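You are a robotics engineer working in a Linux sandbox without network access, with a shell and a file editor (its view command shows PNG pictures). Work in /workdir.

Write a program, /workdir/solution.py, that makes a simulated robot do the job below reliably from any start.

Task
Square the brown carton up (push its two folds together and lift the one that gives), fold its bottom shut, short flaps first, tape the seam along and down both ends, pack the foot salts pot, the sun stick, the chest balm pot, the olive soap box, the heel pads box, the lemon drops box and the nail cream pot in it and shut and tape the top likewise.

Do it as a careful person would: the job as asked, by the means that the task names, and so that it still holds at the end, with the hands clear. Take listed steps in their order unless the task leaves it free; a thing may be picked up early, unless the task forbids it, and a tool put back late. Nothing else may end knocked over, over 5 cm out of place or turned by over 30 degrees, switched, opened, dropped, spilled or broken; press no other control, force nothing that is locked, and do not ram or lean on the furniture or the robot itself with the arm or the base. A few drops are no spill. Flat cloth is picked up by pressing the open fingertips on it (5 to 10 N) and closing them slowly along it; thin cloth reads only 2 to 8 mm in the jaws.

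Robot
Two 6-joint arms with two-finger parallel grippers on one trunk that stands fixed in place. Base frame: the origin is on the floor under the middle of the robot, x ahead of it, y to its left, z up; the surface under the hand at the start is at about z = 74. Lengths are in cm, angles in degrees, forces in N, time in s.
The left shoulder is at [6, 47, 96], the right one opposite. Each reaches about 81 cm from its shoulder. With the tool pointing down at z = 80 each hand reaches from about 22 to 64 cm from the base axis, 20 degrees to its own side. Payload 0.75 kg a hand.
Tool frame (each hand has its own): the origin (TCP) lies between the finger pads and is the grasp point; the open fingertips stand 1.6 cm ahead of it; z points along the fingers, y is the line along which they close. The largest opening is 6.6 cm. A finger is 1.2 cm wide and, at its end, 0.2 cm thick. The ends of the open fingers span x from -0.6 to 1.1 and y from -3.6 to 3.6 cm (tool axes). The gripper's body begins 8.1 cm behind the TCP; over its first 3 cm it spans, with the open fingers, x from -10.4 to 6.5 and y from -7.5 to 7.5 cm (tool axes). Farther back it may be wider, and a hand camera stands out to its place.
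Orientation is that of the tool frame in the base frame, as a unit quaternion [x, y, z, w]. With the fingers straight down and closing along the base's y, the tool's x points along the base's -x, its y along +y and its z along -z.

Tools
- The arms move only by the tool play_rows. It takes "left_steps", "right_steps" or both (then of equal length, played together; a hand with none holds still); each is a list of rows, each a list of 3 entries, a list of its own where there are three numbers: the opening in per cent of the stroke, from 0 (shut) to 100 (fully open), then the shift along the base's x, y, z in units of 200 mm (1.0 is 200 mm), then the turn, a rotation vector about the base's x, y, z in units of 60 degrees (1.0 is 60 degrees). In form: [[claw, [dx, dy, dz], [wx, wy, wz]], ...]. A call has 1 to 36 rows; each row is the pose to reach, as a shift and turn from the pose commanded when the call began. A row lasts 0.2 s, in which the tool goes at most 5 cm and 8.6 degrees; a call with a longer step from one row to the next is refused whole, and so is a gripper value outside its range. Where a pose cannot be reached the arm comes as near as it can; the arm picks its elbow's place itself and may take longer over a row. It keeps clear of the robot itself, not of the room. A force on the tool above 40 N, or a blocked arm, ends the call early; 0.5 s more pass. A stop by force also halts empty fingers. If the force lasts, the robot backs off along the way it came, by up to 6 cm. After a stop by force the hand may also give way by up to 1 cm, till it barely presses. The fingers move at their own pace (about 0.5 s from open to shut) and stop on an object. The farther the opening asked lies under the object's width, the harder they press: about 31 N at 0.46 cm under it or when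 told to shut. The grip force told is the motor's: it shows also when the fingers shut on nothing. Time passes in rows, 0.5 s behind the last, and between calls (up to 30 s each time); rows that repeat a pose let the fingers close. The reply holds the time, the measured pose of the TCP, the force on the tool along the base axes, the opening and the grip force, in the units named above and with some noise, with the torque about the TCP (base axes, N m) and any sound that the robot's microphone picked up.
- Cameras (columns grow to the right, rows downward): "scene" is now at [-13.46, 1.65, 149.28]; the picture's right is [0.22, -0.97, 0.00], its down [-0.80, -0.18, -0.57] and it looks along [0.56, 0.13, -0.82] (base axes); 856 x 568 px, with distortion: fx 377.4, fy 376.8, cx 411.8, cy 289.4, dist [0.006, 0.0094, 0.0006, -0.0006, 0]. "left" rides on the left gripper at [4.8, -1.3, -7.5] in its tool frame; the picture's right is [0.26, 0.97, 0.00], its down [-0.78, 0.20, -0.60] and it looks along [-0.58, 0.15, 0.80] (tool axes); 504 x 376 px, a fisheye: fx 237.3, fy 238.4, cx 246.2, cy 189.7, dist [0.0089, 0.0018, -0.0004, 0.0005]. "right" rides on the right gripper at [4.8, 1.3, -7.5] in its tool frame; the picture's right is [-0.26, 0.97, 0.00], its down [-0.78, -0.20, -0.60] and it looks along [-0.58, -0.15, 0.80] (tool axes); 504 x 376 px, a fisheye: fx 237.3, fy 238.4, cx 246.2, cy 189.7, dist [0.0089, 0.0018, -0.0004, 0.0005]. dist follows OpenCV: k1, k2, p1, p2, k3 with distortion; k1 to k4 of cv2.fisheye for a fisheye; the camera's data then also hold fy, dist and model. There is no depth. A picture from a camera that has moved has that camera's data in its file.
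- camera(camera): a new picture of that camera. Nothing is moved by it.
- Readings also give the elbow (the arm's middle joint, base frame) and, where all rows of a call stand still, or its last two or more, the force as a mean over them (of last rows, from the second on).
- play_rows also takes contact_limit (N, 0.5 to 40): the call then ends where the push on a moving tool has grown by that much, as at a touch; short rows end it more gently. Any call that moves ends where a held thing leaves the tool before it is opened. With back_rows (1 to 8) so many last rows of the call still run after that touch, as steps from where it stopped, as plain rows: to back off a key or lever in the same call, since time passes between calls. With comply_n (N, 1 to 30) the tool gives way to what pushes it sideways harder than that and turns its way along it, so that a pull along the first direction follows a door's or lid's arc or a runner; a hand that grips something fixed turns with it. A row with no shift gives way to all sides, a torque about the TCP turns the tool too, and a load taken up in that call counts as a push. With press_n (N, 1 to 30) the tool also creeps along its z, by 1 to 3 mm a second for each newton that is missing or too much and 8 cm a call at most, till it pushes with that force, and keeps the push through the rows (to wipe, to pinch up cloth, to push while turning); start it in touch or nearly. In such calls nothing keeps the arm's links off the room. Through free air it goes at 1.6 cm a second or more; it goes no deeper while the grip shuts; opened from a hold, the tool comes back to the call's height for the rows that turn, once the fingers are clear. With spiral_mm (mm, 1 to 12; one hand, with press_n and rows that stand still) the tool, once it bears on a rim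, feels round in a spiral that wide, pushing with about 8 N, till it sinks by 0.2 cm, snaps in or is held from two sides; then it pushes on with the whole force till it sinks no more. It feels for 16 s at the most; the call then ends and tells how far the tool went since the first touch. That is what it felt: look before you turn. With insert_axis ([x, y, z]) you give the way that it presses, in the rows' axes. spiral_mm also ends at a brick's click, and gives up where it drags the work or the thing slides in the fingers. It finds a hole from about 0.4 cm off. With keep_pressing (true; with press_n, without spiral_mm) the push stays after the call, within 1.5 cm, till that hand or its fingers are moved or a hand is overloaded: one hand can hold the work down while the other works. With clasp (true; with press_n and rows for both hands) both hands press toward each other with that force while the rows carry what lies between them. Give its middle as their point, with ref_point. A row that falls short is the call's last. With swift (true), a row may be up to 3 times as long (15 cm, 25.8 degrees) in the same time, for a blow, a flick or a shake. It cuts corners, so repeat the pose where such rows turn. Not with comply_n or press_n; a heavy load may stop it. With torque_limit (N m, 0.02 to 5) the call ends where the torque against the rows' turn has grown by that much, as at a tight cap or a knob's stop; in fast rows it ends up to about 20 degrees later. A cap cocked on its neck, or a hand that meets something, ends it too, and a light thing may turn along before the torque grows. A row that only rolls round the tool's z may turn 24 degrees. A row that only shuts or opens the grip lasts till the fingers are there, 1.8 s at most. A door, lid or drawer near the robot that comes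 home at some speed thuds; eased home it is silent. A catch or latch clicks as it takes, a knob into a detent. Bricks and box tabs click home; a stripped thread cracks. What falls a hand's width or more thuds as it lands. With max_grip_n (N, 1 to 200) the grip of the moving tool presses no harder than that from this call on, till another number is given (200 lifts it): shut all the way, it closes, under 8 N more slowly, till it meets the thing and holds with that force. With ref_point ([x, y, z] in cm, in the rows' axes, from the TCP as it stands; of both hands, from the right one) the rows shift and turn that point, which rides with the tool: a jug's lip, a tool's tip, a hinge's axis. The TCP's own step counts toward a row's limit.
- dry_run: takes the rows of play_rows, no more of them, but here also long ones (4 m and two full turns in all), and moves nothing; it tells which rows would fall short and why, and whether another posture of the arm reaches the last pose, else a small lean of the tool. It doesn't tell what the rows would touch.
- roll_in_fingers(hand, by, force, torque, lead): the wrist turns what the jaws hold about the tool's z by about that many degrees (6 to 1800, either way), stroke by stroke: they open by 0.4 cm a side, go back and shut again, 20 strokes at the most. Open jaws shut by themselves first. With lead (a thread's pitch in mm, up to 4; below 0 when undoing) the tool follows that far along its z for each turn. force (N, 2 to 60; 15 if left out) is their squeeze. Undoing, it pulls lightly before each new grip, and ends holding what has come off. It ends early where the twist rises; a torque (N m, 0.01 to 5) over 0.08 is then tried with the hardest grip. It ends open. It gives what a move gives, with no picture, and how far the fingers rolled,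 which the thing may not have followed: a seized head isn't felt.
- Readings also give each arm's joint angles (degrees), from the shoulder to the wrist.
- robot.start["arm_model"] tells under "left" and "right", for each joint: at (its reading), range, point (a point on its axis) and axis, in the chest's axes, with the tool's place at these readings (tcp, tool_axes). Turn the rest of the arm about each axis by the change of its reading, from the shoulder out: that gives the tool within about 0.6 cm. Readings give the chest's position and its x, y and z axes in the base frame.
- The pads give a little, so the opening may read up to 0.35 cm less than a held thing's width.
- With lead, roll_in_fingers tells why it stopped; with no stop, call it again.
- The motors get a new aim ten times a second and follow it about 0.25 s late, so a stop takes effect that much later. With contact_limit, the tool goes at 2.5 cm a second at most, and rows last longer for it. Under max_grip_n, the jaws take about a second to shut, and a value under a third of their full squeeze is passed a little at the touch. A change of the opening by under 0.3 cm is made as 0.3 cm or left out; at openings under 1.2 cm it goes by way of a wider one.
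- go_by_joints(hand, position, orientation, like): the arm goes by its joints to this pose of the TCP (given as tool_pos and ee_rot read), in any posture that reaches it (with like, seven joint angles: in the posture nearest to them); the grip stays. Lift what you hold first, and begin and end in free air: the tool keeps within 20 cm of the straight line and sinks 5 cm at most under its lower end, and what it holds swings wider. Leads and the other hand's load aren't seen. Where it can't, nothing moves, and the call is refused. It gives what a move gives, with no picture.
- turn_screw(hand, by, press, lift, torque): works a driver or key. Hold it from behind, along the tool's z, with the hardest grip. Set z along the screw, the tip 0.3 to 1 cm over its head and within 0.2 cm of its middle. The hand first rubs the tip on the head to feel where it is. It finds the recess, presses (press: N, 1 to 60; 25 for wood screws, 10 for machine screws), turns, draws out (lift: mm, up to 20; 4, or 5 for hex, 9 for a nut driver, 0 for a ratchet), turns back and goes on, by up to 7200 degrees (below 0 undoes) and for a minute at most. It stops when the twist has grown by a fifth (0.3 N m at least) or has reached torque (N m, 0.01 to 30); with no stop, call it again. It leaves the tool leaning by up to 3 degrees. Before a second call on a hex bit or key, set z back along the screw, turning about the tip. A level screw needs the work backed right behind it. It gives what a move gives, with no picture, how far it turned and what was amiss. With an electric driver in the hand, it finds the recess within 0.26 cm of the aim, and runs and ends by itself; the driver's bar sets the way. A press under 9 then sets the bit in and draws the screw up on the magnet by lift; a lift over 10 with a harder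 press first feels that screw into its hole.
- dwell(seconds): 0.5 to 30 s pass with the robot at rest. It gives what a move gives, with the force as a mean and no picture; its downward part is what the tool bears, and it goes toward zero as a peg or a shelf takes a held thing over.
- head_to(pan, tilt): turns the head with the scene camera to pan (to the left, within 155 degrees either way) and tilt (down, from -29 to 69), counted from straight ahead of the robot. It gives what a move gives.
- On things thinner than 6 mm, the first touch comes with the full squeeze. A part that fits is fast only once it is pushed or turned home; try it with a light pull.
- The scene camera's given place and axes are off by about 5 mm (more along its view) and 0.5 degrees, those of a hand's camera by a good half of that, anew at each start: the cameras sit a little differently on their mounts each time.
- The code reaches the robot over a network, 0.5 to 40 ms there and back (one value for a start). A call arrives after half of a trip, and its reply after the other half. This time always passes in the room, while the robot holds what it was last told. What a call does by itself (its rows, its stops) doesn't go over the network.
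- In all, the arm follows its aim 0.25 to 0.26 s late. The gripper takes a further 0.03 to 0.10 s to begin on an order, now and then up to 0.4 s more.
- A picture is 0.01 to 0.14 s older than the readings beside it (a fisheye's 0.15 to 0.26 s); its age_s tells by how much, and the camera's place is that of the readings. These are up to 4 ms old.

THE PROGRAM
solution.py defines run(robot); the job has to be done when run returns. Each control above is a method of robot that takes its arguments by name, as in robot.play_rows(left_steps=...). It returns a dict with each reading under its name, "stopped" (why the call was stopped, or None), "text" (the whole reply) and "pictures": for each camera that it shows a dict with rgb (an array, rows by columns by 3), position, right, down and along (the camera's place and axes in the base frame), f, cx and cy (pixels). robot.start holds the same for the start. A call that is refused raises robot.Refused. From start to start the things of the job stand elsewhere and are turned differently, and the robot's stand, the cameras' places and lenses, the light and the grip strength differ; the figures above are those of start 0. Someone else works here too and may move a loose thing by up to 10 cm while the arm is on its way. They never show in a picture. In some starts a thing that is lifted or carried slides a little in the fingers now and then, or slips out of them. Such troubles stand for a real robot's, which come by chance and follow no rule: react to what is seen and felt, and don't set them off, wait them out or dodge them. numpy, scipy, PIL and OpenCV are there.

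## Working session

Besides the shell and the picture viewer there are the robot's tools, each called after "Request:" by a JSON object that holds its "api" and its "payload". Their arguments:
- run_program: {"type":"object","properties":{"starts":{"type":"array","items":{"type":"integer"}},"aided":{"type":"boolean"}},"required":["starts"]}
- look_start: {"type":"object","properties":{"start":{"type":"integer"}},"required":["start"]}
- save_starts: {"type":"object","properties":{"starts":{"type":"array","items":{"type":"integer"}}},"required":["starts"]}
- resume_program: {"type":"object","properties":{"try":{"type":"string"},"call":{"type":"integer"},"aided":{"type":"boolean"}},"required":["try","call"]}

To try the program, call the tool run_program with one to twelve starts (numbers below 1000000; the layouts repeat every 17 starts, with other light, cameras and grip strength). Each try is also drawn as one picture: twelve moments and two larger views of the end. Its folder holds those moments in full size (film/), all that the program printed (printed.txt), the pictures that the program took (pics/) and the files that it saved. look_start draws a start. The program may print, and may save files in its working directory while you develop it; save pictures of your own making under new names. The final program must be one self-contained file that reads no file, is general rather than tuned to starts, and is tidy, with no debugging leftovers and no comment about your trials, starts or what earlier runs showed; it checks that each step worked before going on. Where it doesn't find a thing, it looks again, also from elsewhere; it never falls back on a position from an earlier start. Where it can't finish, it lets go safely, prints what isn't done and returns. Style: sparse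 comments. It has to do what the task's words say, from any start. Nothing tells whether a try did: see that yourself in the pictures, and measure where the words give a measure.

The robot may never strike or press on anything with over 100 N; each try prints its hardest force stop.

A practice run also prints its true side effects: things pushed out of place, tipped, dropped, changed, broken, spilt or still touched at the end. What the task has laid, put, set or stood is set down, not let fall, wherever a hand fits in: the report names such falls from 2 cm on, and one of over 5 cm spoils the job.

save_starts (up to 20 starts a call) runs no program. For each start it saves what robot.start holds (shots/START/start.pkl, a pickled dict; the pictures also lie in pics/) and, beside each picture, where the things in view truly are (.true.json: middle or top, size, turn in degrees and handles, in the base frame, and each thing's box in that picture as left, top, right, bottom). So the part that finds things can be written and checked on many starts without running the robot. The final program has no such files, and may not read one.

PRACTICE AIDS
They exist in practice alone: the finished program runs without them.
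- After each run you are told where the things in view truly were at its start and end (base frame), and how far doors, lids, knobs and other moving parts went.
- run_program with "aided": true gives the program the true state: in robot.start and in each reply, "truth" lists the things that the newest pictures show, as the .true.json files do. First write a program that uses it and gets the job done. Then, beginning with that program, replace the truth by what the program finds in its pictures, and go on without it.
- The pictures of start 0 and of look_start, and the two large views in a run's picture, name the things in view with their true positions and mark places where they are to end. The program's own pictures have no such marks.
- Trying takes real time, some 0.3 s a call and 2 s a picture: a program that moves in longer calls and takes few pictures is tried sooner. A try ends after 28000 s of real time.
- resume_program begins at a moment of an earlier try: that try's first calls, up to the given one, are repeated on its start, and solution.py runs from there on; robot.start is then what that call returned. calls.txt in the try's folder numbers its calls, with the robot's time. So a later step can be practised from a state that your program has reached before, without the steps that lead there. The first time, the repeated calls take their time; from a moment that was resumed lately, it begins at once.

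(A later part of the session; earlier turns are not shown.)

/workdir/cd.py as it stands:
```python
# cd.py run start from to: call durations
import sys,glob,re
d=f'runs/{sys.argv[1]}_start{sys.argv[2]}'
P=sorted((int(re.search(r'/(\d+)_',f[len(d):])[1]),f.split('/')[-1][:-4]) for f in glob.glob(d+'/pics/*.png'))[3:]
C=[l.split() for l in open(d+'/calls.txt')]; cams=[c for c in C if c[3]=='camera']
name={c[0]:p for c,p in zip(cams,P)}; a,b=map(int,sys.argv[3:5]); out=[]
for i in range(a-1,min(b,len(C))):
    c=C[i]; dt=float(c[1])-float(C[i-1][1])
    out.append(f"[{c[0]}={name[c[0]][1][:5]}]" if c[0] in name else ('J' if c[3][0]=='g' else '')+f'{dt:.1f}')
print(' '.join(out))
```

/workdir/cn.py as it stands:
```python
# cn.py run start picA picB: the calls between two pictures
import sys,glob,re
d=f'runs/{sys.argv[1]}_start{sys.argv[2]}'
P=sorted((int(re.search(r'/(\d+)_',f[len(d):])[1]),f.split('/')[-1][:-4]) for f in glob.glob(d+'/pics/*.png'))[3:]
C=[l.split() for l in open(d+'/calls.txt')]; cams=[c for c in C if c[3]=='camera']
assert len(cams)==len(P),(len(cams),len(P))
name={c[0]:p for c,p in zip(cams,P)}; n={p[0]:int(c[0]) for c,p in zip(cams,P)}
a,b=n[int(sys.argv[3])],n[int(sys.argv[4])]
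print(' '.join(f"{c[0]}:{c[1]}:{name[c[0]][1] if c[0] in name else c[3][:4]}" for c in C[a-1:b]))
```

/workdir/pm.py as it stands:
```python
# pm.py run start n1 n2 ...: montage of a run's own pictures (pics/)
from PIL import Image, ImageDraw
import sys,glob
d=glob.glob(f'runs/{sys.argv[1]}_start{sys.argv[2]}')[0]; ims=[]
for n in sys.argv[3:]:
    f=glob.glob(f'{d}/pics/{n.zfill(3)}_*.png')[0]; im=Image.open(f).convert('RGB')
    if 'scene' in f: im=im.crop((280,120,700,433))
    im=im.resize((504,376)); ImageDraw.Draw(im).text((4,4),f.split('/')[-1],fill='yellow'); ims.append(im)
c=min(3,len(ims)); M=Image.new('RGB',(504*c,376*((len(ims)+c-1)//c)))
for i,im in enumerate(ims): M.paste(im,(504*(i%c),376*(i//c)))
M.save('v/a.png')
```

```bash
cd /workdir; cat src/m_job.py; cat src/e_calib.py; cat e2.py; cat mk2.py
```

```text
# ---------------------------------------------------------------- the job

class Job(Packer):
    def stages(self):
        return [('finding the bench', self.get_ready), ('clearing the goods out of the way', self.clear_bench),
                ('squaring the carton up', self.square_up), ('standing it up', self.stand_up),
                ('folding and taping its bottom', self.seal), ('putting the tape gun by', lambda: self.do(self.stow_gun)),
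                ('turning the carton over', self.turn_over), ('packing the goods', self.pack_all),
                ('folding and taping the top', self.seal), ('putting the tape gun back', self.stow_gun),
                ('drawing the hands back', lambda: self.park(self.left, self.right))]

    def withdraw(self):
        """After a mishap the hands let go and draw back."""
        if self.right.load and not possible(self.put_gun_back) and self.right.load:
            self.put_gun_back()
        if self.carton and self.carton.shut:
            self.lift_off()
        for arm in (self.left, self.right):
            with contextlib.suppress(Failed):
                self.let_go(arm)
                self.park(arm)

    def do(self, stage):
        """Does a stage, and after a mishap goes on with it from what is then seen. Returns the trouble that is left."""
        for tries_left in (3, 2, 1, 0):
            try:
                stage()
                return None
            except Failed as trouble:
                with contextlib.suppress(Failed):
                    self.withdraw()
                    if self.carton and tries_left:
                        self.see_carton()
                if not tries_left or self.right.load:
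                    return trouble
                print(f'Once more: {trouble}.')


def run(robot):
    job = Job(robot)
    stages = job.stages()
    for i, (_, stage) in enumerate(stages):
        trouble = job.do(stage)
        if trouble:
            print(f'Stopped, because {trouble}. Not done: {"; ".join(name for name, _ in stages[i:])}.')
            return
    print('The carton is packed, shut and taped.')


# ---------------------------------------------------------------- finding the bench, and the arms' own errors

SURVEY = [(15, 22, 93, 60, 78, 4), (13, 28, 89, 57, 81, 86), (40, -13, 150, 125, 25, 55), (71, 40, 54, -17, 92, 57),
          (80, 20, 88, -37, 78, 14), (80, 38, 63, -50, 88, -130), (28, 21, 82, 20, 79, -100)]
ARM_ERRORS = vec(1, 1, 1, 2, 2, 6, .3, .3, .3, .3, .3, .3)
HEAD_ERRORS = np.full(6, .6)


def placed(pieces, x, y, yaw, z=0):
    return pieces._replace(points=pieces.points @ rz(yaw).T + (x, y, z))


def joined(*parts):
    return Edges(*map(np.concatenate, zip(*parts)))


BOARD_EDGES = edges([line for s in (1, -1) for line in (((17 * s, -47, BOARD), (17 * s, 47, BOARD), STEP, 30),
                                                        ((-17, 47 * s, BOARD), (17, 47 * s, BOARD), STEP, 11))])
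FLAT_EDGES = edges([line for s in (1, -1) for line in (
    ((5.8 * s, 3.58, 76.05), (12.3 * s, 3.58, 76.05), LINE, 2),
    ((4.68 * s, 4, 76.25), (4.68 * s, 18, 75.6), LINE, 4),
    ((5.09 * s, 3, 76.25), (5.09 * s, -18, 76.07), LINE, 6),
    ((12.4 * s, 4, 76.25), (12.4 * s, 18, 75.6), EITHER, 4),
    ((12.75 * s, 3, 76.25), (12.75 * s, -18, 76.07), EITHER, 6))] + [
    ((-12.4, 18.52, 75.6), (12.4, 18.52, 75.6), EITHER, 8), ((-12.7, -18.4, 76.07), (12.7, -18.4, 76.07), EITHER, 8)])


def best_search(model, guesses, spread, reach=24):
    return max((search(model, guess, spread, reach) for guess in guesses), key=lambda found: found[1].sum())


def from_head(view, pieces, eye=None):
    """Sketches the pieces that the robot's own platform leaves in the head's sight."""
    return [sketch(view, pieces, pieces.points[:, 1, 0] > 23, eye)]


def find_bench(view):
    """The places (x, y, yaw) of the board and of the flat carton on it."""
    both = joined(BOARD_EDGES, FLAT_EDGES)
    guesses = [(x, y, 0) for x in (35, 39, 43) for y in (-7, -2, 3)]
    near = best_search(lambda x: from_head(view, placed(both, *x)), guesses, (3, 3, 3))[0]
    board, score = search(lambda x: from_head(view, placed(BOARD_EDGES, *x)), near, (1, 1, 1), 10)
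    if score.mean() < .2:
        raise Failed('the packing board is not to be seen')
    return board, find_flat(view, board, .2)


def find_booth(view):
    """The y of the middle between the booth's walls, which look warmer than the table at their feet."""
    middles, steps = np.arange(-15, 15, .25), 0
    for k in SIDE.values():
        ys = middles + k * (BOOTH + vec(-.7, .7)[:, None])
        pixels = view.project(np.stack(np.broadcast_arrays(np.arange(30, 88)[:, None, None], ys, TABLE), -1))
        warmth = sample(view.tone, pixels)[..., 1:].sum(3)
        steps += ((warmth[:, 1] - warmth[:, 0]) * sample(view.clear, pixels).min(1)).mean(0)
    if steps.max() < .15:
        raise Failed('the walls of the booth are not to be seen')
    return middles[steps.argmax()]


def find_flat(view, near, least=.39):
    guesses = [near + (x, y, 0) for x in (0, -6, 6) for y in (0, -6, 6)]
    flat, score = best_search(lambda x: [sketch(view, placed(FLAT_EDGES, *x))], guesses, (3, 3, 4))
    if score.mean() < least:
        raise Failed('the flat carton is not to be seen')
    return flat


def find_sheet(view):
    """The instruction sheet, which leans back behind the board."""
    axes, half = ry(29.4), vec(.2, 21, 15)
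    middle = 15 * axes[:, 2] + 74.3 * Z
    a, b, c, d = (middle + axes @ (half * (0, i, k)) for i, k in ((-1, -1), (1, -1), (1, 1), (-1, 1)))
    outline = edges([(a, b, STEP, 12), (b, c, STEP, 9), (c, d, STEP, 12), (d, a, STEP, 9)])
    guesses = [(x, y, 0) for x in (60, 66, 72) for y in range(-20, 21, 8)]
    (x, y, yaw), score = best_search(lambda x: [sketch(view, placed(outline, *x))], guesses, (4, 4, 8), 30)
    if score.mean() < .2:
        raise Failed('the instruction sheet is not to be seen')
    return Block(rz(yaw) @ middle + (x, y, 0), rz(yaw) @ axes, half)


def seen_from(arm, view, joints, errors, bench):
    """Where a hand's view was truly taken, going by the bench in it; None if that doesn't show well."""
    eyes = [arm.eye(view, joints, errors + by * np.eye(12)[joint]) for joint, by in ((0, 0), (3, -8), (3, 8), (5, -8), (5, 8))]
    guesses = [np.r_[p - view.p, turn_of(R @ view.R.T)] for p, R in eyes]
    error, score = best_search(lambda x: [sketch(view, bench, eye=view.nudged(x))], guesses, (1, 1, 1, 3, 3, 3), 30)
    return view.nudged(error) if score.sum() > 22 else None


def errors_of(arm, x):
    return x[12:24] if arm.sign > 0 else x[24:]


def agreed(x, sightings):
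    """Moves the bench and sets the arms' errors so that the hands' cameras come to where they were seen to be."""
    def changed(by):
        G = rz(by[2])[:2, :2]
        return np.r_[x[:3] + by[:3], x[:2] + by[:2] + G @ (x[3:5] - x[:2]), x[5] + by[2], x[6:12], by[3:]]

    def misfit(by):
        now, misses = changed(by), [by / np.r_[2, 2, 2, ARM_ERRORS, ARM_ERRORS]]
        for arm, view, joints, seen in sightings:
            p, R = arm.eye(view, joints, errors_of(arm, now))
            misses += [(p - (*now[:2], 0) - rz(by[2]) @ (seen[0] - (*x[:2], 0))) / .2, turn_of(R @ seen[1].T @ rz(-by[2])) / .4]
        return np.concatenate(misses)

    return changed(least_squares(misfit, np.r_[0, 0, 0, x[12:]], loss='soft_l1', ftol=1e-3).x)


def fit_errors(body, scene, shots, board, flat):
    """Sets the errors of the arms and the head so that all views agree; returns the places of board and carton."""
    def bench(x):
        return joined(placed(BOARD_EDGES, *x[:3]), placed(FLAT_EDGES, *x[3:6]))

    def by_head(x):
        return from_head(scene, bench(x), scene.nudged(x[6:12]))

    def by_all(x):
        pieces = bench(x)
        return by_head(x) + [sketch(view, pieces, eye=arm.eye(view, joints, errors_of(arm, x))) for arm, view, joints in shots]

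    guess = np.r_[board, flat, np.zeros(30)]
    spread = np.r_[np.full(6, 2), HEAD_ERRORS, ARM_ERRORS, ARM_ERRORS]
    heights = [guess[:12] + up * np.eye(12)[8] for up in (0, -1.2, 1.2)]
    x = np.r_[best_search(by_head, heights, spread[:12].clip(0, .8), 12)[0], guess[12:]]
    for _ in range(2):
        sightings = [(*shot, seen_from(*shot, errors_of(shot[0], x), bench(x))) for shot in shots]
        sightings = [sighting for sighting in sightings if sighting[3]]
        x = agreed(x, sightings)
        heads = [np.zeros(6), x[6:12]]
        x[6:12] = best_search(lambda head: by_head(np.r_[x[:6], head]), heads, 1.3 * HEAD_ERRORS, 16)[0]
        x = refine(by_all, x, guess, spread, 4)[0]
    body.head = x[6:12]
    for arm in body.arms.values():
        if sum(sighting[0] is arm for sighting in sightings) < 4:
            raise Failed(f'the {arm.side} camera does not make out the bench')
        arm.offset, arm.mount = np.split(errors_of(arm, x), 2)
        arm.aim = arm.pose_at(arm.q)
    return x[:3], x[3:6]
_find=Bench.find
def find_halting(j,it):
    try: return _find(j,it)
    except Failed as e:
        if HALT: save(j,'halt'); raise RuntimeError(e)
        raise
Bench.find=find_halting
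def run(robot):
    global END,JOB
    robot=Spy(robot); j=restore(STATE,robot) if STATE else Job(robot); JOB=j; S=j.stages(); j.stage=getattr(j,'stage',0)
    for k,v in vars(Job(robot)).items(): vars(j).setdefault(k,v)
    if STATE and not hasattr(j,'v2'): j.stage+=(j.stage>4)+(j.stage>7)
    upgrade(j); j.v2=1; j.gun_hold=j.gun_hold or gun_hold(DROOP)
    for it in j.items: vars(it).setdefault('lost_at',None)
    if getattr(j,'fresh',0):
        j.fresh=0
        for a in (j.left,j.right): a.read(robot.start); a.grip=a.opening; a.bias=np.zeros(6); a.restart()
        j.withdraw(); j.see_carton()
    try:
        while j.stage<min(len(S),UNTIL):
            END='top' if j.stage>5 else 'bottom'; print('==',S[j.stage][0]); t=j.do(S[j.stage][1])
            if t: raise t
            j.stage+=1; save(j,f's{j.stage}')
    except Exception as e:
        import traceback; print(traceback.format_exc()); say('FAILED',j.stage,repr(e),[f.name for f in traceback.extract_tb(e.__traceback__)][1:])
    say('stage',j.stage,'call',robot.n,f'cpu {time.process_time():.0f}')
import sys,glob,pickle,base64,zlib
# mk2.py [run start checkpoint]: solution.py = src/[a-y]_*.py + dev.py + e2.py
src=''.join(open(f).read() for f in sorted(glob.glob('src/[a-y]_*.py')))
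import os,re
src=re.sub(r'(?m)^( *)#D ',r'\1',src).replace('  #D ','; ')
st='STATE=None\nCALL0=0\nFROM=None\n'
if len(sys.argv)>3:
    run=glob.glob(f'runs/{sys.argv[1].zfill(3)}_start{sys.argv[2]}')[0]; raw=open(f'{run}/ck_{sys.argv[3]}.pkl','rb').read(); n=pickle.loads(raw)[0]
    st=f'STATE={base64.b64encode(zlib.compress(raw))!r}\nCALL0={n}\nFROM={sys.argv[3]!r}\n'; print('resume',run[5:],n)
open('solution.py','w').write(src+open('src/dev.py').read()+st+f"UNTIL={os.environ.get('UNTIL',99)}\nHALT={os.environ.get('HALT',0)}\n"+open(os.environ.get('DRIVER','e2.py')).read())
```

```bash
cd /workdir; python cn.py 158 70 253 309; python pm.py 158 70 262 269 279 280 281 302; cp v/a.png v/b.png; cat src/dev.py; sed -n 1,12p src/i_fold.py; grep -n "def get_ready" -A32 src/g_bench.py
```

```text
221:320.7:253_right 222:322.5:play 223:324.0:play 224:325.1:play 225:326.7:play 226:332.6:play 227:333.3:play 228:333.6:261_scene 229:334.3:262_scene 230:337.2:play 231:338.4:play 232:340.9:play 233:341.6:play 234:342.3:play 235:343.0:play 236:343.3:269_scene 237:345.1:play 238:347.8:play 239:351.1:play 240:354.3:play 241:355.0:go_b 242:355.7:play 243:359.3:play 244:360.0:go_b 245:360.7:play 246:361.1:279_scene 247:361.4:280_left 248:361.8:281_right 249:370.0:play 250:370.8:play 251:373.9:play 252:374.6:play 253:374.9:286_scene 254:377.6:play 255:378.9:play 256:381.4:play 257:382.1:play 258:382.8:play 259:383.5:play 260:383.9:293_scene 261:384.9:play 262:388.2:play 263:391.6:play 264:392.4:go_b 265:393.1:play 266:396.6:play 267:397.4:go_b 268:398.1:play 269:398.4:302_scene 270:398.8:303_left 271:399.1:304_right 272:407.7:play 273:408.4:play 274:411.6:play 275:412.3:play 276:412.6:309_scene
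import pickle, base64, zlib
np.set_printoptions(precision=2, suppress=True, linewidth=160)
def fm(v, n=1): return '(' + ','.join(f'{x:.{n}f}' for x in v) + ')'
say=print
def print(*a,**k):
    with open('log.txt','a') as o: say(*a,file=o,**k)
    if a and isinstance(a[0],str) and a[0][:4] in ('STOP','SHOR','Once'): say(*[str(x)[:90] for x in a])
class Spy:
    """dev wrapper: keeps the newest truth, logs everything"""
    def __init__(s, robot): s.merge = None; s._r = robot; s.start = robot.start; s.Refused = robot.Refused; s.T = {}; s.last = robot.start; s.n = CALL0; s.tag = ''; s.note(robot.start)
    def note(s, r):
        if r.get('truth'): s.T = {t['name'].replace('brown carton ', ''): t for t in r['truth']}
        if s.merge is not None and r.get('truth'): s.merge.update(s.T)
        if 'time_s' in r: s.last = r
    def __getattr__(s, k):
        f = getattr(s._r, k)
        def g(**a):
            r = f(**a); s.n += 1; s.note(r)
            if r.get('stopped'): print('STOP', s.n, r['stopped'][:150])
            if globals().get('TRACE') and 'time_s' in r: print('T', s.n, r['right_tool_pos'], r['right_opening'], r['right_ft_force'], r.get('heard'))
            for key in r:
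                if 'reach' in key: print('SHORT', s.n, key[:10], r[key])
            if k == 'camera':
                c = r['pictures'][a['camera']]
                with open('shots.pkl', 'ab') as o: pickle.dump((s.n, s.tag, a['camera'], {**c, 'rgb': cv2.imencode('.png', c['rgb'])[1]}, r.get('truth'), {k: v for k, v in s.last.items() if k not in ('pictures', 'text', 'truth')}), o)
            return r
        return g
def flatten(o,seen):
    if isinstance(o,(Spy,View)): return None
    if isinstance(o,tuple) and hasattr(o,'_fields'): return ('#T',type(o).__name__,[flatten(x,seen) for x in o])
    if type(o).__name__ in globals() and hasattr(o,'__dict__') and not isinstance(o,np.ndarray):
        if id(o) in seen: return ('#R',id(o))
        seen.add(id(o)); return ('#O',type(o).__name__,id(o),{k:flatten(v,seen) for k,v in o.__dict__.items() if not callable(v)})
    if isinstance(o,dict): return {k:flatten(v,seen) for k,v in o.items()}
    if isinstance(o,(list,tuple)): return type(o)(flatten(x,seen) for x in o)
    return o
def unflatten(o,seen):
    if isinstance(o,tuple) and o and isinstance(o[0],str) and o[0][:1]=='#':
        if o[0]=='#T': return globals()[o[1]](*[unflatten(x,seen) for x in o[2]])
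        if o[0]=='#R': return seen[o[1]]
        x=seen[o[2]]=object.__new__(globals()[o[1]]); x.__dict__.update({k:unflatten(v,seen) for k,v in o[3].items()}); return x
    if isinstance(o,dict): return {k:unflatten(v,seen) for k,v in o.items()}
    if isinstance(o,(list,tuple)): return type(o)(unflatten(x,seen) for x in o)
    return o
def save(j,name): pickle.dump((j.body.robot.n,flatten(j,set())),open(f'ck_{name}.pkl','wb'))
def restore(blob,robot):
    j=unflatten(pickle.loads(zlib.decompress(base64.b64decode(blob)))[1],{}); j.body.robot=robot; return j
def flaps(b):
    return ' '.join(f"{''.join(w[0] for w in n.split()[:2])}={t['now']:.0f}" for n, t in sorted(b.robot.T.items()) if 'flap' in n)
def tbox(b, end='bottom'):
    T = b.robot.T; P = {k: vec(*T[f'{k} {end} flap']['pivot']) for k in ('left', 'right', 'front', 'back') if f'{k} {end} flap' in T}
    if 'left' in P and 'right' in P: c = (P['left'] + P['right']) / 2; n = unit((P['left'] - P['right']) * vec(1, 1, 0))
    else: c = (P['front'] + P['back']) / 2 - .4 * Z; n = unit(np.cross(Z, P['back'] - P['front']))
    return c, n * np.sign(n @ vec(-.5, 1, 0))
def guntrue(b):
    t = b.robot.T['red tape gun']; h = vec(*t['handles'][0]); d = unit(vec(*t['centre']) - h)
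    w = unit(np.cross(d, -b.right.pose.R[:, 1])); u = turn(-10.2 * w) @ d; G = np.column_stack([u, np.cross(w, u), w])
    return h + 23.5 * u - 3.3 * G[:, 1], G
END='bottom'
def tcart(T):
    """true state from the truth list: walls and flaps"""
    s=''
    for n in ('left wall','right wall'):
        if n in T: s=f"a={T[n]['now']:.0f}"; break
    else:
        if 'back wall' in T: s=f"a={180-T['back wall']['now']:.0f}"
    s+=' '+' '.join(f"{''.join(w[0] for w in n.split()[:2])}={t['now']:.0f}" for n,t in sorted(T.items()) if 'flap' in n and (abs(t['now'])>1.5 or END in n))
    if 'brown carton' in T: t=T['brown carton']; s+=f" C{t['centre']} y{t['yaw']} t{t['tilt']}"
    return s
def dev(j,tag,cam='scene'):
    r=j.body.robot; r.tag=tag; r.camera(camera=cam)
    print(r.n,tag,*[f"{a.side[0]}{fm(a.pose.p-a.aim.p)}o{a.opening:.1f}" for a in (j.left,j.right)],tcart(r.T),*j.body.sounds); j.body.sounds=[]
Job.dev=dev
_see=Folder.see_carton
def see_logged(j,*arms):
    r=j.body.robot; r.tag='seen'; r.merge={}; c=_see(j,*arms); T,r.merge=r.merge,None; print(r.n,'seen',fm(j.carton.numbers),f'{j.score:.0f} |',tcart(T)); arms or save(j,f'c{r.n}'); return c
Folder.see_carton=see_logged
def seen(j,*arms): return j.see_carton(*arms)
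def gunlog(j,tag):
    r=j.body.robot; r.tag=str(tag); r.camera(camera='scene'); c=j.carton; a=j.right; h=j.gun_hold
    s=f'{r.n} {tag} read{fm((a.pose.p+a.pose.R@(-h.p@h.R)-c.top)@c.R)}'
    try:
        c1,n1=tbox(j.body,END)
        if 'left '+END+' flap' not in r.T and not ('front '+END+' flap' in r.T): raise KeyError
        j.tb=c1,n1
    except KeyError: c1,n1=getattr(j,'tb',(c.top,c.R[:,1]))
    if 'red tape gun' in r.T:
        o,G=guntrue(j.body); B=np.column_stack([np.cross(n1,Z),n1,Z]); u=G[:,0]@B; ut=G[:,0]@a.pose.R
        s+=f' true{fm((o-c1)@B)} lean{atan(-u[1],-u[2]):.0f} side{57*u[0]:.0f} droop{atan(ut[2],ut[0]):.0f} box{fm(((c1-c.top)@c.R)[:2])}'
    print(s,flaps(j.body)[:17],*j.body.sounds); j.body.sounds=[]
_take=Body.take
def take_logged(s,reply):
    row=[]
    for h,a in s.arms.items():
        q=np.delete(vec(*reply[h+'_joint angles']),2); qc=min(inverse(h,a.sent.p,a.sent.R) or [q],key=lambda x:np.abs(wrap(x-q)).max())
        if h+'_ft_force' in reply: row.append((h,q,wrap(qc-q),vec(*reply[h+'_ft_force']),vec(*reply[h+'_wrist_torque']),a.aim.push))
    if isinstance(s.robot,Spy):
        with open('forces.pkl','ab') as o: pickle.dump((s.robot.n,reply['stopped'],row),o)
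    return _take(s,reply)
Body.take=take_logged
_track=Item.track
def track_logged(it,view):
    was=it.centre; ok=_track(it,view); JOB and itemlog(JOB,it,was,ok); return ok
Item.track=track_logged; JOB=None
def itemlog(j,it,was,ok):
    r=j.body.robot; t=r.T.get(it.name); R=j.carton.R if j.carton else np.eye(3)
    print(r.n,it.name[:4],ok,f'{it.score:.2f}',fm(it.centre),'seen',fm((it.centre-was)@R),f'tilt{it.tilt:.0f}',*(['true',fm((vec(*t['centre'])+(CX,0,0)-was)@R),f"tilt{t['tilt']}"] if t else []))
CX=-.3
def cartonlog(j,c,score,views):
    r=j.body.robot; print(r.n,'carton',fm(c.numbers),f'{score:.0f}',r.T.get('inside',{}).get('top'),r.T.get('inside',{}).get('yaw'))
def holdlog(j,it,arm,hold,h):
    r=j.body.robot; P=arm.pose; a,b=it.held(P,hold),it.held(P,h); t=r.T.get(it.name)
    print(r.n,'hold',it.name[:4],f'{it.score:.2f} o{arm.opening:.1f}',fm((b.centre-a.centre)@P.R),f'tilt{b.tilt:.0f}',*(['true',fm((vec(*t['centre'])+(CX,0,0)-a.centre)@P.R),f"tilt{t['tilt']}"] if t else []))
_pers=Porter.persevere
def pers(j,*a):
    ok=_pers(j,*a); save(j,f'c{j.body.robot.n}'); return ok
Porter.persevere=pers
def safe(f):
    def g(*a):
        try: return f(*a)
        except Exception as e: print('logger',f.__name__,repr(e))
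    return g
itemlog,holdlog,cartonlog,gunlog,tcart=map(safe,(itemlog,holdlog,cartonlog,gunlog,tcart)); Job.dev=safe(dev)
_inspect=Bench.inspect
def inspect_logged(j,it,view):
    r=j.body.robot; r.tag='inspect'; ok=_inspect(j,it,view); t=r.T.get(it.name); print(r.n,'inspect',it.name[:4],ok,fm(it.centre),f'tilt{it.tilt:.0f}',*([t['centre'],t['tilt']] if t else [])); return ok
Bench.inspect=inspect_logged

def gunseen(j):
    t=j.body.robot.T.get('red tape gun'); g=j.gun
    print(j.body.robot.n,'gun',fm(g.p),fm(Rotation.from_matrix(g.R).as_euler('ZYX',True),0),f'astray {j.gun_astray():.2f}',*(['true',t['handles'][0],t['centre'],t['yaw'],t['tilt']] if t else []))
gunseen=safe(gunseen)
def upgrade(j):
    for k in ('gun','gun_home'):
        g=getattr(j,k)
        if g is not None and not isinstance(g,Pose): setattr(j,k,Pose(rz(g[2])@GRIP+(g[0],g[1],0),rz(g[2])))
    j.gun_home=j.gun_home or j.gun; vars(j).setdefault('gun_views',())
    return j
Job.gun_astray=lambda j: astray(j.gun,j.gun_home) if j.gun and j.gun_home else -1


# ---------------------------------------------------------------- squaring and folding

FOLD_A, FOLD_B = 18.5, -3.45
RISE = ((8, 22, 10), (15, 17, 7), (25, 14, 4), (40, 10, 0), (55, 8, 0), (70, 7, 0), (85, 5, -5))
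WORK = {'bottom up': vec(34.8, -12.8, 45), 'upright': vec(41.3, -12, 43)}
ACROSS, HOLDING = ((-3.3, 5.2, 5.5), (-3.3, 5.2, 3.2)), (-2.8, 5, 1.1)
CONVINCING = {'lying': 30, 'bottom up': 22, 'upright': 22}
WATCH = {'left': Pose(vec(34, 21, 109), rz(-80) @ ry(-10) @ DOWN, STROKE), 'right': Pose(vec(40, -37, 109), rz(90) @ ry(-10) @ DOWN, STROKE)}


26:    def get_ready(self):
27-        body = self.body
28-        body.things = {'bench': between_corners((0, -70, 0), (110, 70, 86)), 'sheet': between_corners((64, -70, 0), (110, 70, 104))}
29-        body.take(body.robot.head_to(pan=0, tilt=50))
30-        self.park(self.left, self.right)
31-        scene = body.look()
32-        board, flat = find_bench(scene)
33-        body.furniture = furniture(find_booth(scene))
34-        shots = []
35-        for arm in (self.left, self.right):
36-            for q in SURVEY:
37-                body.travel(arm, arm.pose_at(vec(*q)))
38-                shots.append((arm, body.look(arm), arm.joints))
39-            self.park(arm)
40-        self.board, self.flat = fit_errors(body, scene, shots, board, flat)
41-        for arm, view, joints in shots:
42-            view.p, view.R = arm.eye(view, joints)
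43-        for side in SIDE:
44-            body.wood[side] = wood_tone([view for arm, view, _ in shots if arm.side == side], self.board)
45-        scene.p, scene.R = scene.nudged(body.head)
46-        scene.wood = body.wood['scene'] = wood_tone([scene], self.board)
47-        board = Block(vec(*self.board[:2], TABLE), rz(self.board[2]), vec(17, 47, BOARD - TABLE))
48-        body.furniture = [board, *furniture(find_booth(scene))]
49-        body.things = {'sheet': find_sheet(scene)}
50-        self.note_flat(self.flat)
51-        self.seek_gun()
52-        self.gun_home = self.gun
53-
54-    def note_flat(self, flat):
55-        self.flat = flat
56-        self.body.things['carton'] = Block(vec(*flat[:2], BOARD), rz(flat[2]), vec(12.8, 18.6, 1.4))
57-
58-    def note_gun(self, gun, views=()):
```

View /workdir/v/b.png

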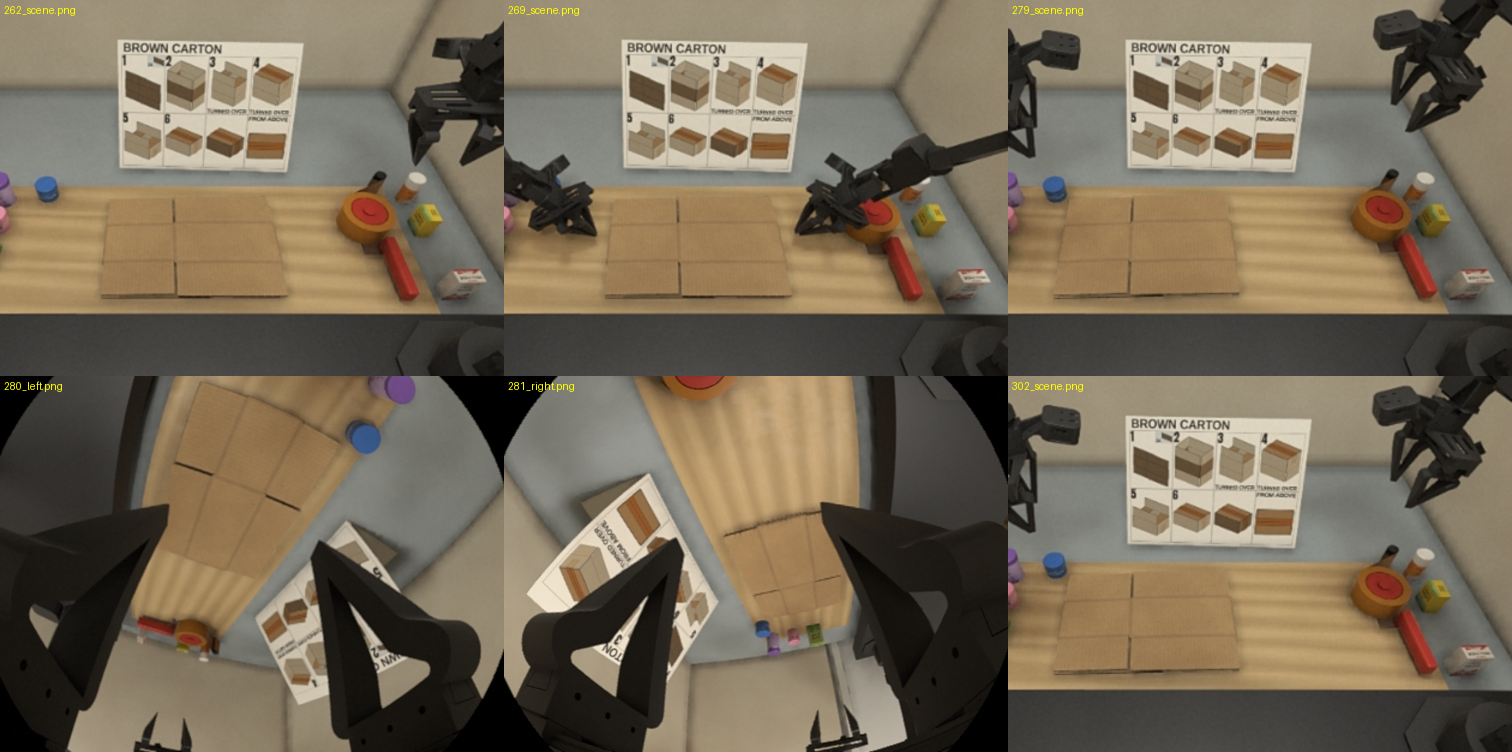

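```bash
cd /workdir; cat c84.py; cat U.py; python cd.py 158 70 228 700 | fold -w 200; python pm.py 158 70 293 $(ls runs/158_start70/pics | grep scene.png | tail -8 | head -5 | cut -d_ -f1); cp v/a.png v/b.png
```

```text
from U import *
def put(j,run,st,n,stage):
    j.stage=stage; j.v2=1; j.fresh=1; pickle.dump((n,flatten(j,set())),open(f'runs/{run}_start{st}/ck_u.pkl','wb'))
j,V=load(141,55); j.body.robot=None
j.note_carton(Carton('upright',42.17,-11.81,44.14,0,(90,)*4)); j.strips=[True]; j.note_gun(None)
for it in j.items: it.centre=vec(42,-12,78); it.known=True
put(j,141,55,792,8)
j,V=load(141,54); j.body.robot=None
j.note_carton(Carton('bottom up',35.56,-12.2,41.56,2,(90,)*4)); j.note_gun(None)
T={'foot':(52.5,36.1,78.6,-15),'sun ':(45.6,-57.4,77.9,0),'ches':(44.4,35.9,77,0),'oliv':(36.4,35.8,78.6,0),'heel':(54.1,-57,77.5,0),'lemo':(37.6,-57.6,77,0),'nail':(28.2,35.6,77.4,0)}
for it in j.items: it.centre=vec(*T[it.name[:4]][:3]); it.axes=np.eye(3); it.known=True; j.note(it)
put(j,141,54,355,4)
# offline view of an unaided run: j,V=load(run,start); V(n) is the corrected View of picture n
from L import *
from fake import Fake
import os
_s=pickle.load(open('/workdir/shots/0/start.pkl','rb'))
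MOUNT={}
for h in SIDE:
    v=View(_s['pictures'][h]); p,R=forward(h,np.delete(vec(*_s[h+'_joint angles']),2))[:2]; MOUNT[h]=R.T@(v.p-p),R.T@v.R
def toolof(v,h):
    R=v.R@MOUNT[h][1].T; u,_,w=np.linalg.svd(R); R=u@w; return Pose(v.p-R@MOUNT[h][0],R)
def load(run,start):
    d=f'/workdir/runs/{run}_start{start}/pics'
    F={}
    for f in glob.glob(d+'/*.png'):
        n,cam=f.split('/')[-1][:-4].split('_')
        if int(n): F[int(n)]=cam,f
    def raw(n,wood=None):
        cam,f=F[n]; c=json.load(open(f[:-4]+'.json')); c['rgb']=np.array(Image.open(f).convert('RGB')); return View(c,wood)
    j=Job(Fake()); b=j.body; order=sorted(F); queue=list(order)
    def V(n,near=None):
        cam=F[n][0]; v=raw(n,b.wood.get(cam))
        if cam=='scene': v.p,v.R=v.nudged(b.head)
        else:
            arm=b.arms[cam]; P=toolof(v,cam); near=arm.q if near is None else near
            arm.joints=min([wrap(q) for q in inverse(cam,P.p,P.R)],key=lambda q:np.abs(q-near).max()+1000*(room(q)<-1))
            v.p,v.R=arm.eye(v,arm.joints)
        return v
    def look(arm=None):
        n=queue.pop(0); assert F[n][0]==(arm.side if arm else 'scene'),(n,F[n]); return V(n)
    f=f'/workdir/runs/{run}_start{start}/job.pkl'
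    if os.path.exists(f):
        j=unflatten(pickle.load(open(f,'rb')),{}); b=j.body; b.robot=Fake({h:b.arms[h].joints for h in SIDE})
    else:
        b.look=look; j.get_ready(); del b.look; pickle.dump(flatten(j,set()),open(f,'wb'))
    def W(n,near=None):
        v=V(n,near); v.hide(*(block for name,block in b.things.items() if name in GUN_PARTS)); return v
    W.F=F; W.plain=V
    return j,W
[228=261_s] [229=262_s] 2.9 1.2 2.5 0.7 0.7 0.7 [236=269_s] 1.8 2.7 3.3 3.2 J0.7 0.7 3.6 J0.7 0.7 [246=279_s] [247=280_l] [248=281_r] 8.2 0.8 3.1 0.7 [253=286_s] 2.7 1.3 2.5 0.7 0.7 0.7 [260=293_s] 1.
0 3.3 3.4 J0.8 0.7 3.5 J0.8 0.7 [269=302_s] [270=303_l] [271=304_r] 8.6 0.7 3.2 0.7 [276=309_s] 2.5 1.4 3.1 0.7 0.9 0.8 [283=316_s] 1.0 3.4 3.3 J0.8 0.7 3.6 J0.8 0.7 [292=325_s] [293=326_l] [294=327_r
] 8.6 0.7 3.2 0.7 [299=332_s] 2.6 1.2 2.5 1.3 0.7 0.8 [306=339_s] 1.1 3.5 3.3 J0.8 0.8 3.5 J0.7 0.8 [315=348_s] [316=349_l] [317=350_r] 8.5 0.7 3.1 0.8 [322=355_s] 2.8 1.7 J0.7 0.7 1.5 2.7 J0.7 0.8 0.
7 0.8 [333=366_s] 1.3 3.3 3.3 J0.8 0.7 3.5 J0.8 0.7 [342=375_s] [343=376_l] [344=377_r] 6.1 1.1 3.0 0.7 0.7 1.1 3.1 0.8 [353=386_s] 2.8 1.2 2.5 0.8 0.8 0.7 [360=393_s] 1.0 3.3 3.5 J0.8 0.8 3.5 J0.7 0.
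7 [369=402_s] [370=403_l] [371=404_r] 8.3 0.7 3.1 0.8 [376=409_s] 2.5 1.3 2.5 0.8 0.7 0.7 [383=416_s] 1.0 3.3 3.3 J0.8 0.7 3.6 J0.7 0.7 [392=425_s] [393=426_l] [394=427_r] 8.4 0.7 3.2 0.7 [399=432_s] 
2.8 1.6 J0.7 0.8 1.1 3.1 J0.8 0.7 0.8 1.1 [410=443_s] 1.2 3.4 3.4 J0.7 0.8 3.5 J0.7 0.8 [419=452_s] [420=453_l] [421=454_r] 8.6 0.7 3.1 0.8 [426=459_s] 2.6 1.8 2.5 1.2 0.8 0.7 [433=466_s] 1.1 3.3 3.3 
J0.8 0.7 3.6 J0.7 1.0 [442=475_s] [443=476_l] [444=477_r] 8.0 0.8 3.2 0.7 [449=482_s] 2.8 1.7 J0.8 0.7 1.1 2.5 J0.8 0.7 0.7 0.7 [460=493_s] 1.1 3.3 3.4 J0.7 0.8 3.5 J0.7 0.8 [469=502_s] [470=503_l] [4
71=504_r] 6.7 1.1 3.0 0.7 0.7 1.1 3.2 0.7 [480=513_s] 2.9 1.5 2.6 0.7 0.8 0.7 [487=520_s] 1.1 3.3 3.4 J0.7 0.8 3.5 J0.8 0.7 [496=529_s] [497=530_l] [498=531_r] 8.8 0.7 3.2 0.7 [503=536_s] 2.7 1.4 2.6 
0.7 0.8 0.7 [510=543_s] 1.1 3.3 3.4 J0.7 0.7 3.6 J0.7 0.8 [519=552_s] [520=553_l] [521=554_r] 8.4 0.7 3.2 0.7 [526=559_s] 2.7 1.3 2.7 0.7 0.7 0.8 [533=566_s] 1.1 3.3 3.3 J0.8 0.7 3.6 J0.7 0.8 [542=575
_s] [543=576_l] [544=577_r] 8.5 0.7 3.1 0.8 [549=582_s] 2.5 1.4 2.5 1.2 0.8 0.7 [556=589_s] 1.1 3.4 3.3 J0.7 0.8 3.5 J0.8 0.7 [565=598_s] [566=599_l] [567=600_r] 8.6 0.7 3.1 0.8 [572=605_s] 2.7 1.3 2.
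5 0.7 0.7 0.9 [579=612_s] 1.1 3.6 3.6 J0.7 0.8 3.5 J0.8 0.7 [588=621_s] [589=622_l] [590=623_r] 6.2 1.1 2.9 0.7 0.8 1.1 3.1 0.7 [599=632_s] 2.8 1.8 J1.3 0.7 1.1 2.5 J0.8 0.7 0.7 0.7 [610=643_s] 1.1 3.
4 3.3 J0.7 0.8 3.5 J0.7 0.8 [619=652_s] [620=653_l] [621=654_r] 8.1 0.7 3.3 0.7 [626=659_s] 2.7 0.7 3.1 0.7 0.7 0.7 [633=666_s] 1.0 3.4 3.3 J0.8 0.7 3.5 J0.8 0.7 [642=675_s] [643=676_l] [644=677_r] 8.
6 0.7 3.1 0.7 [649=682_s] 2.9 1.7 J1.2 1.0 1.5 2.5 J0.8 0.7 0.7 0.7 [660=693_s] 1.3 3.3 3.3 J0.8 0.7 3.5 J0.8 0.7 [669=702_s] [670=703_l] [671=704_r] 8.6 0.7 3.2 0.7 [676=709_s] 2.8 1.2 2.6 0.7 0.8 0.
8 [683=716_s] 1.2 3.3 3.5 J0.7 0.7 3.6 J0.7 0.7 [692=725_s] [693=726_l] [694=727_r] 7.8 0.7 3.1 0.7 [699=732_s] 2.7
```

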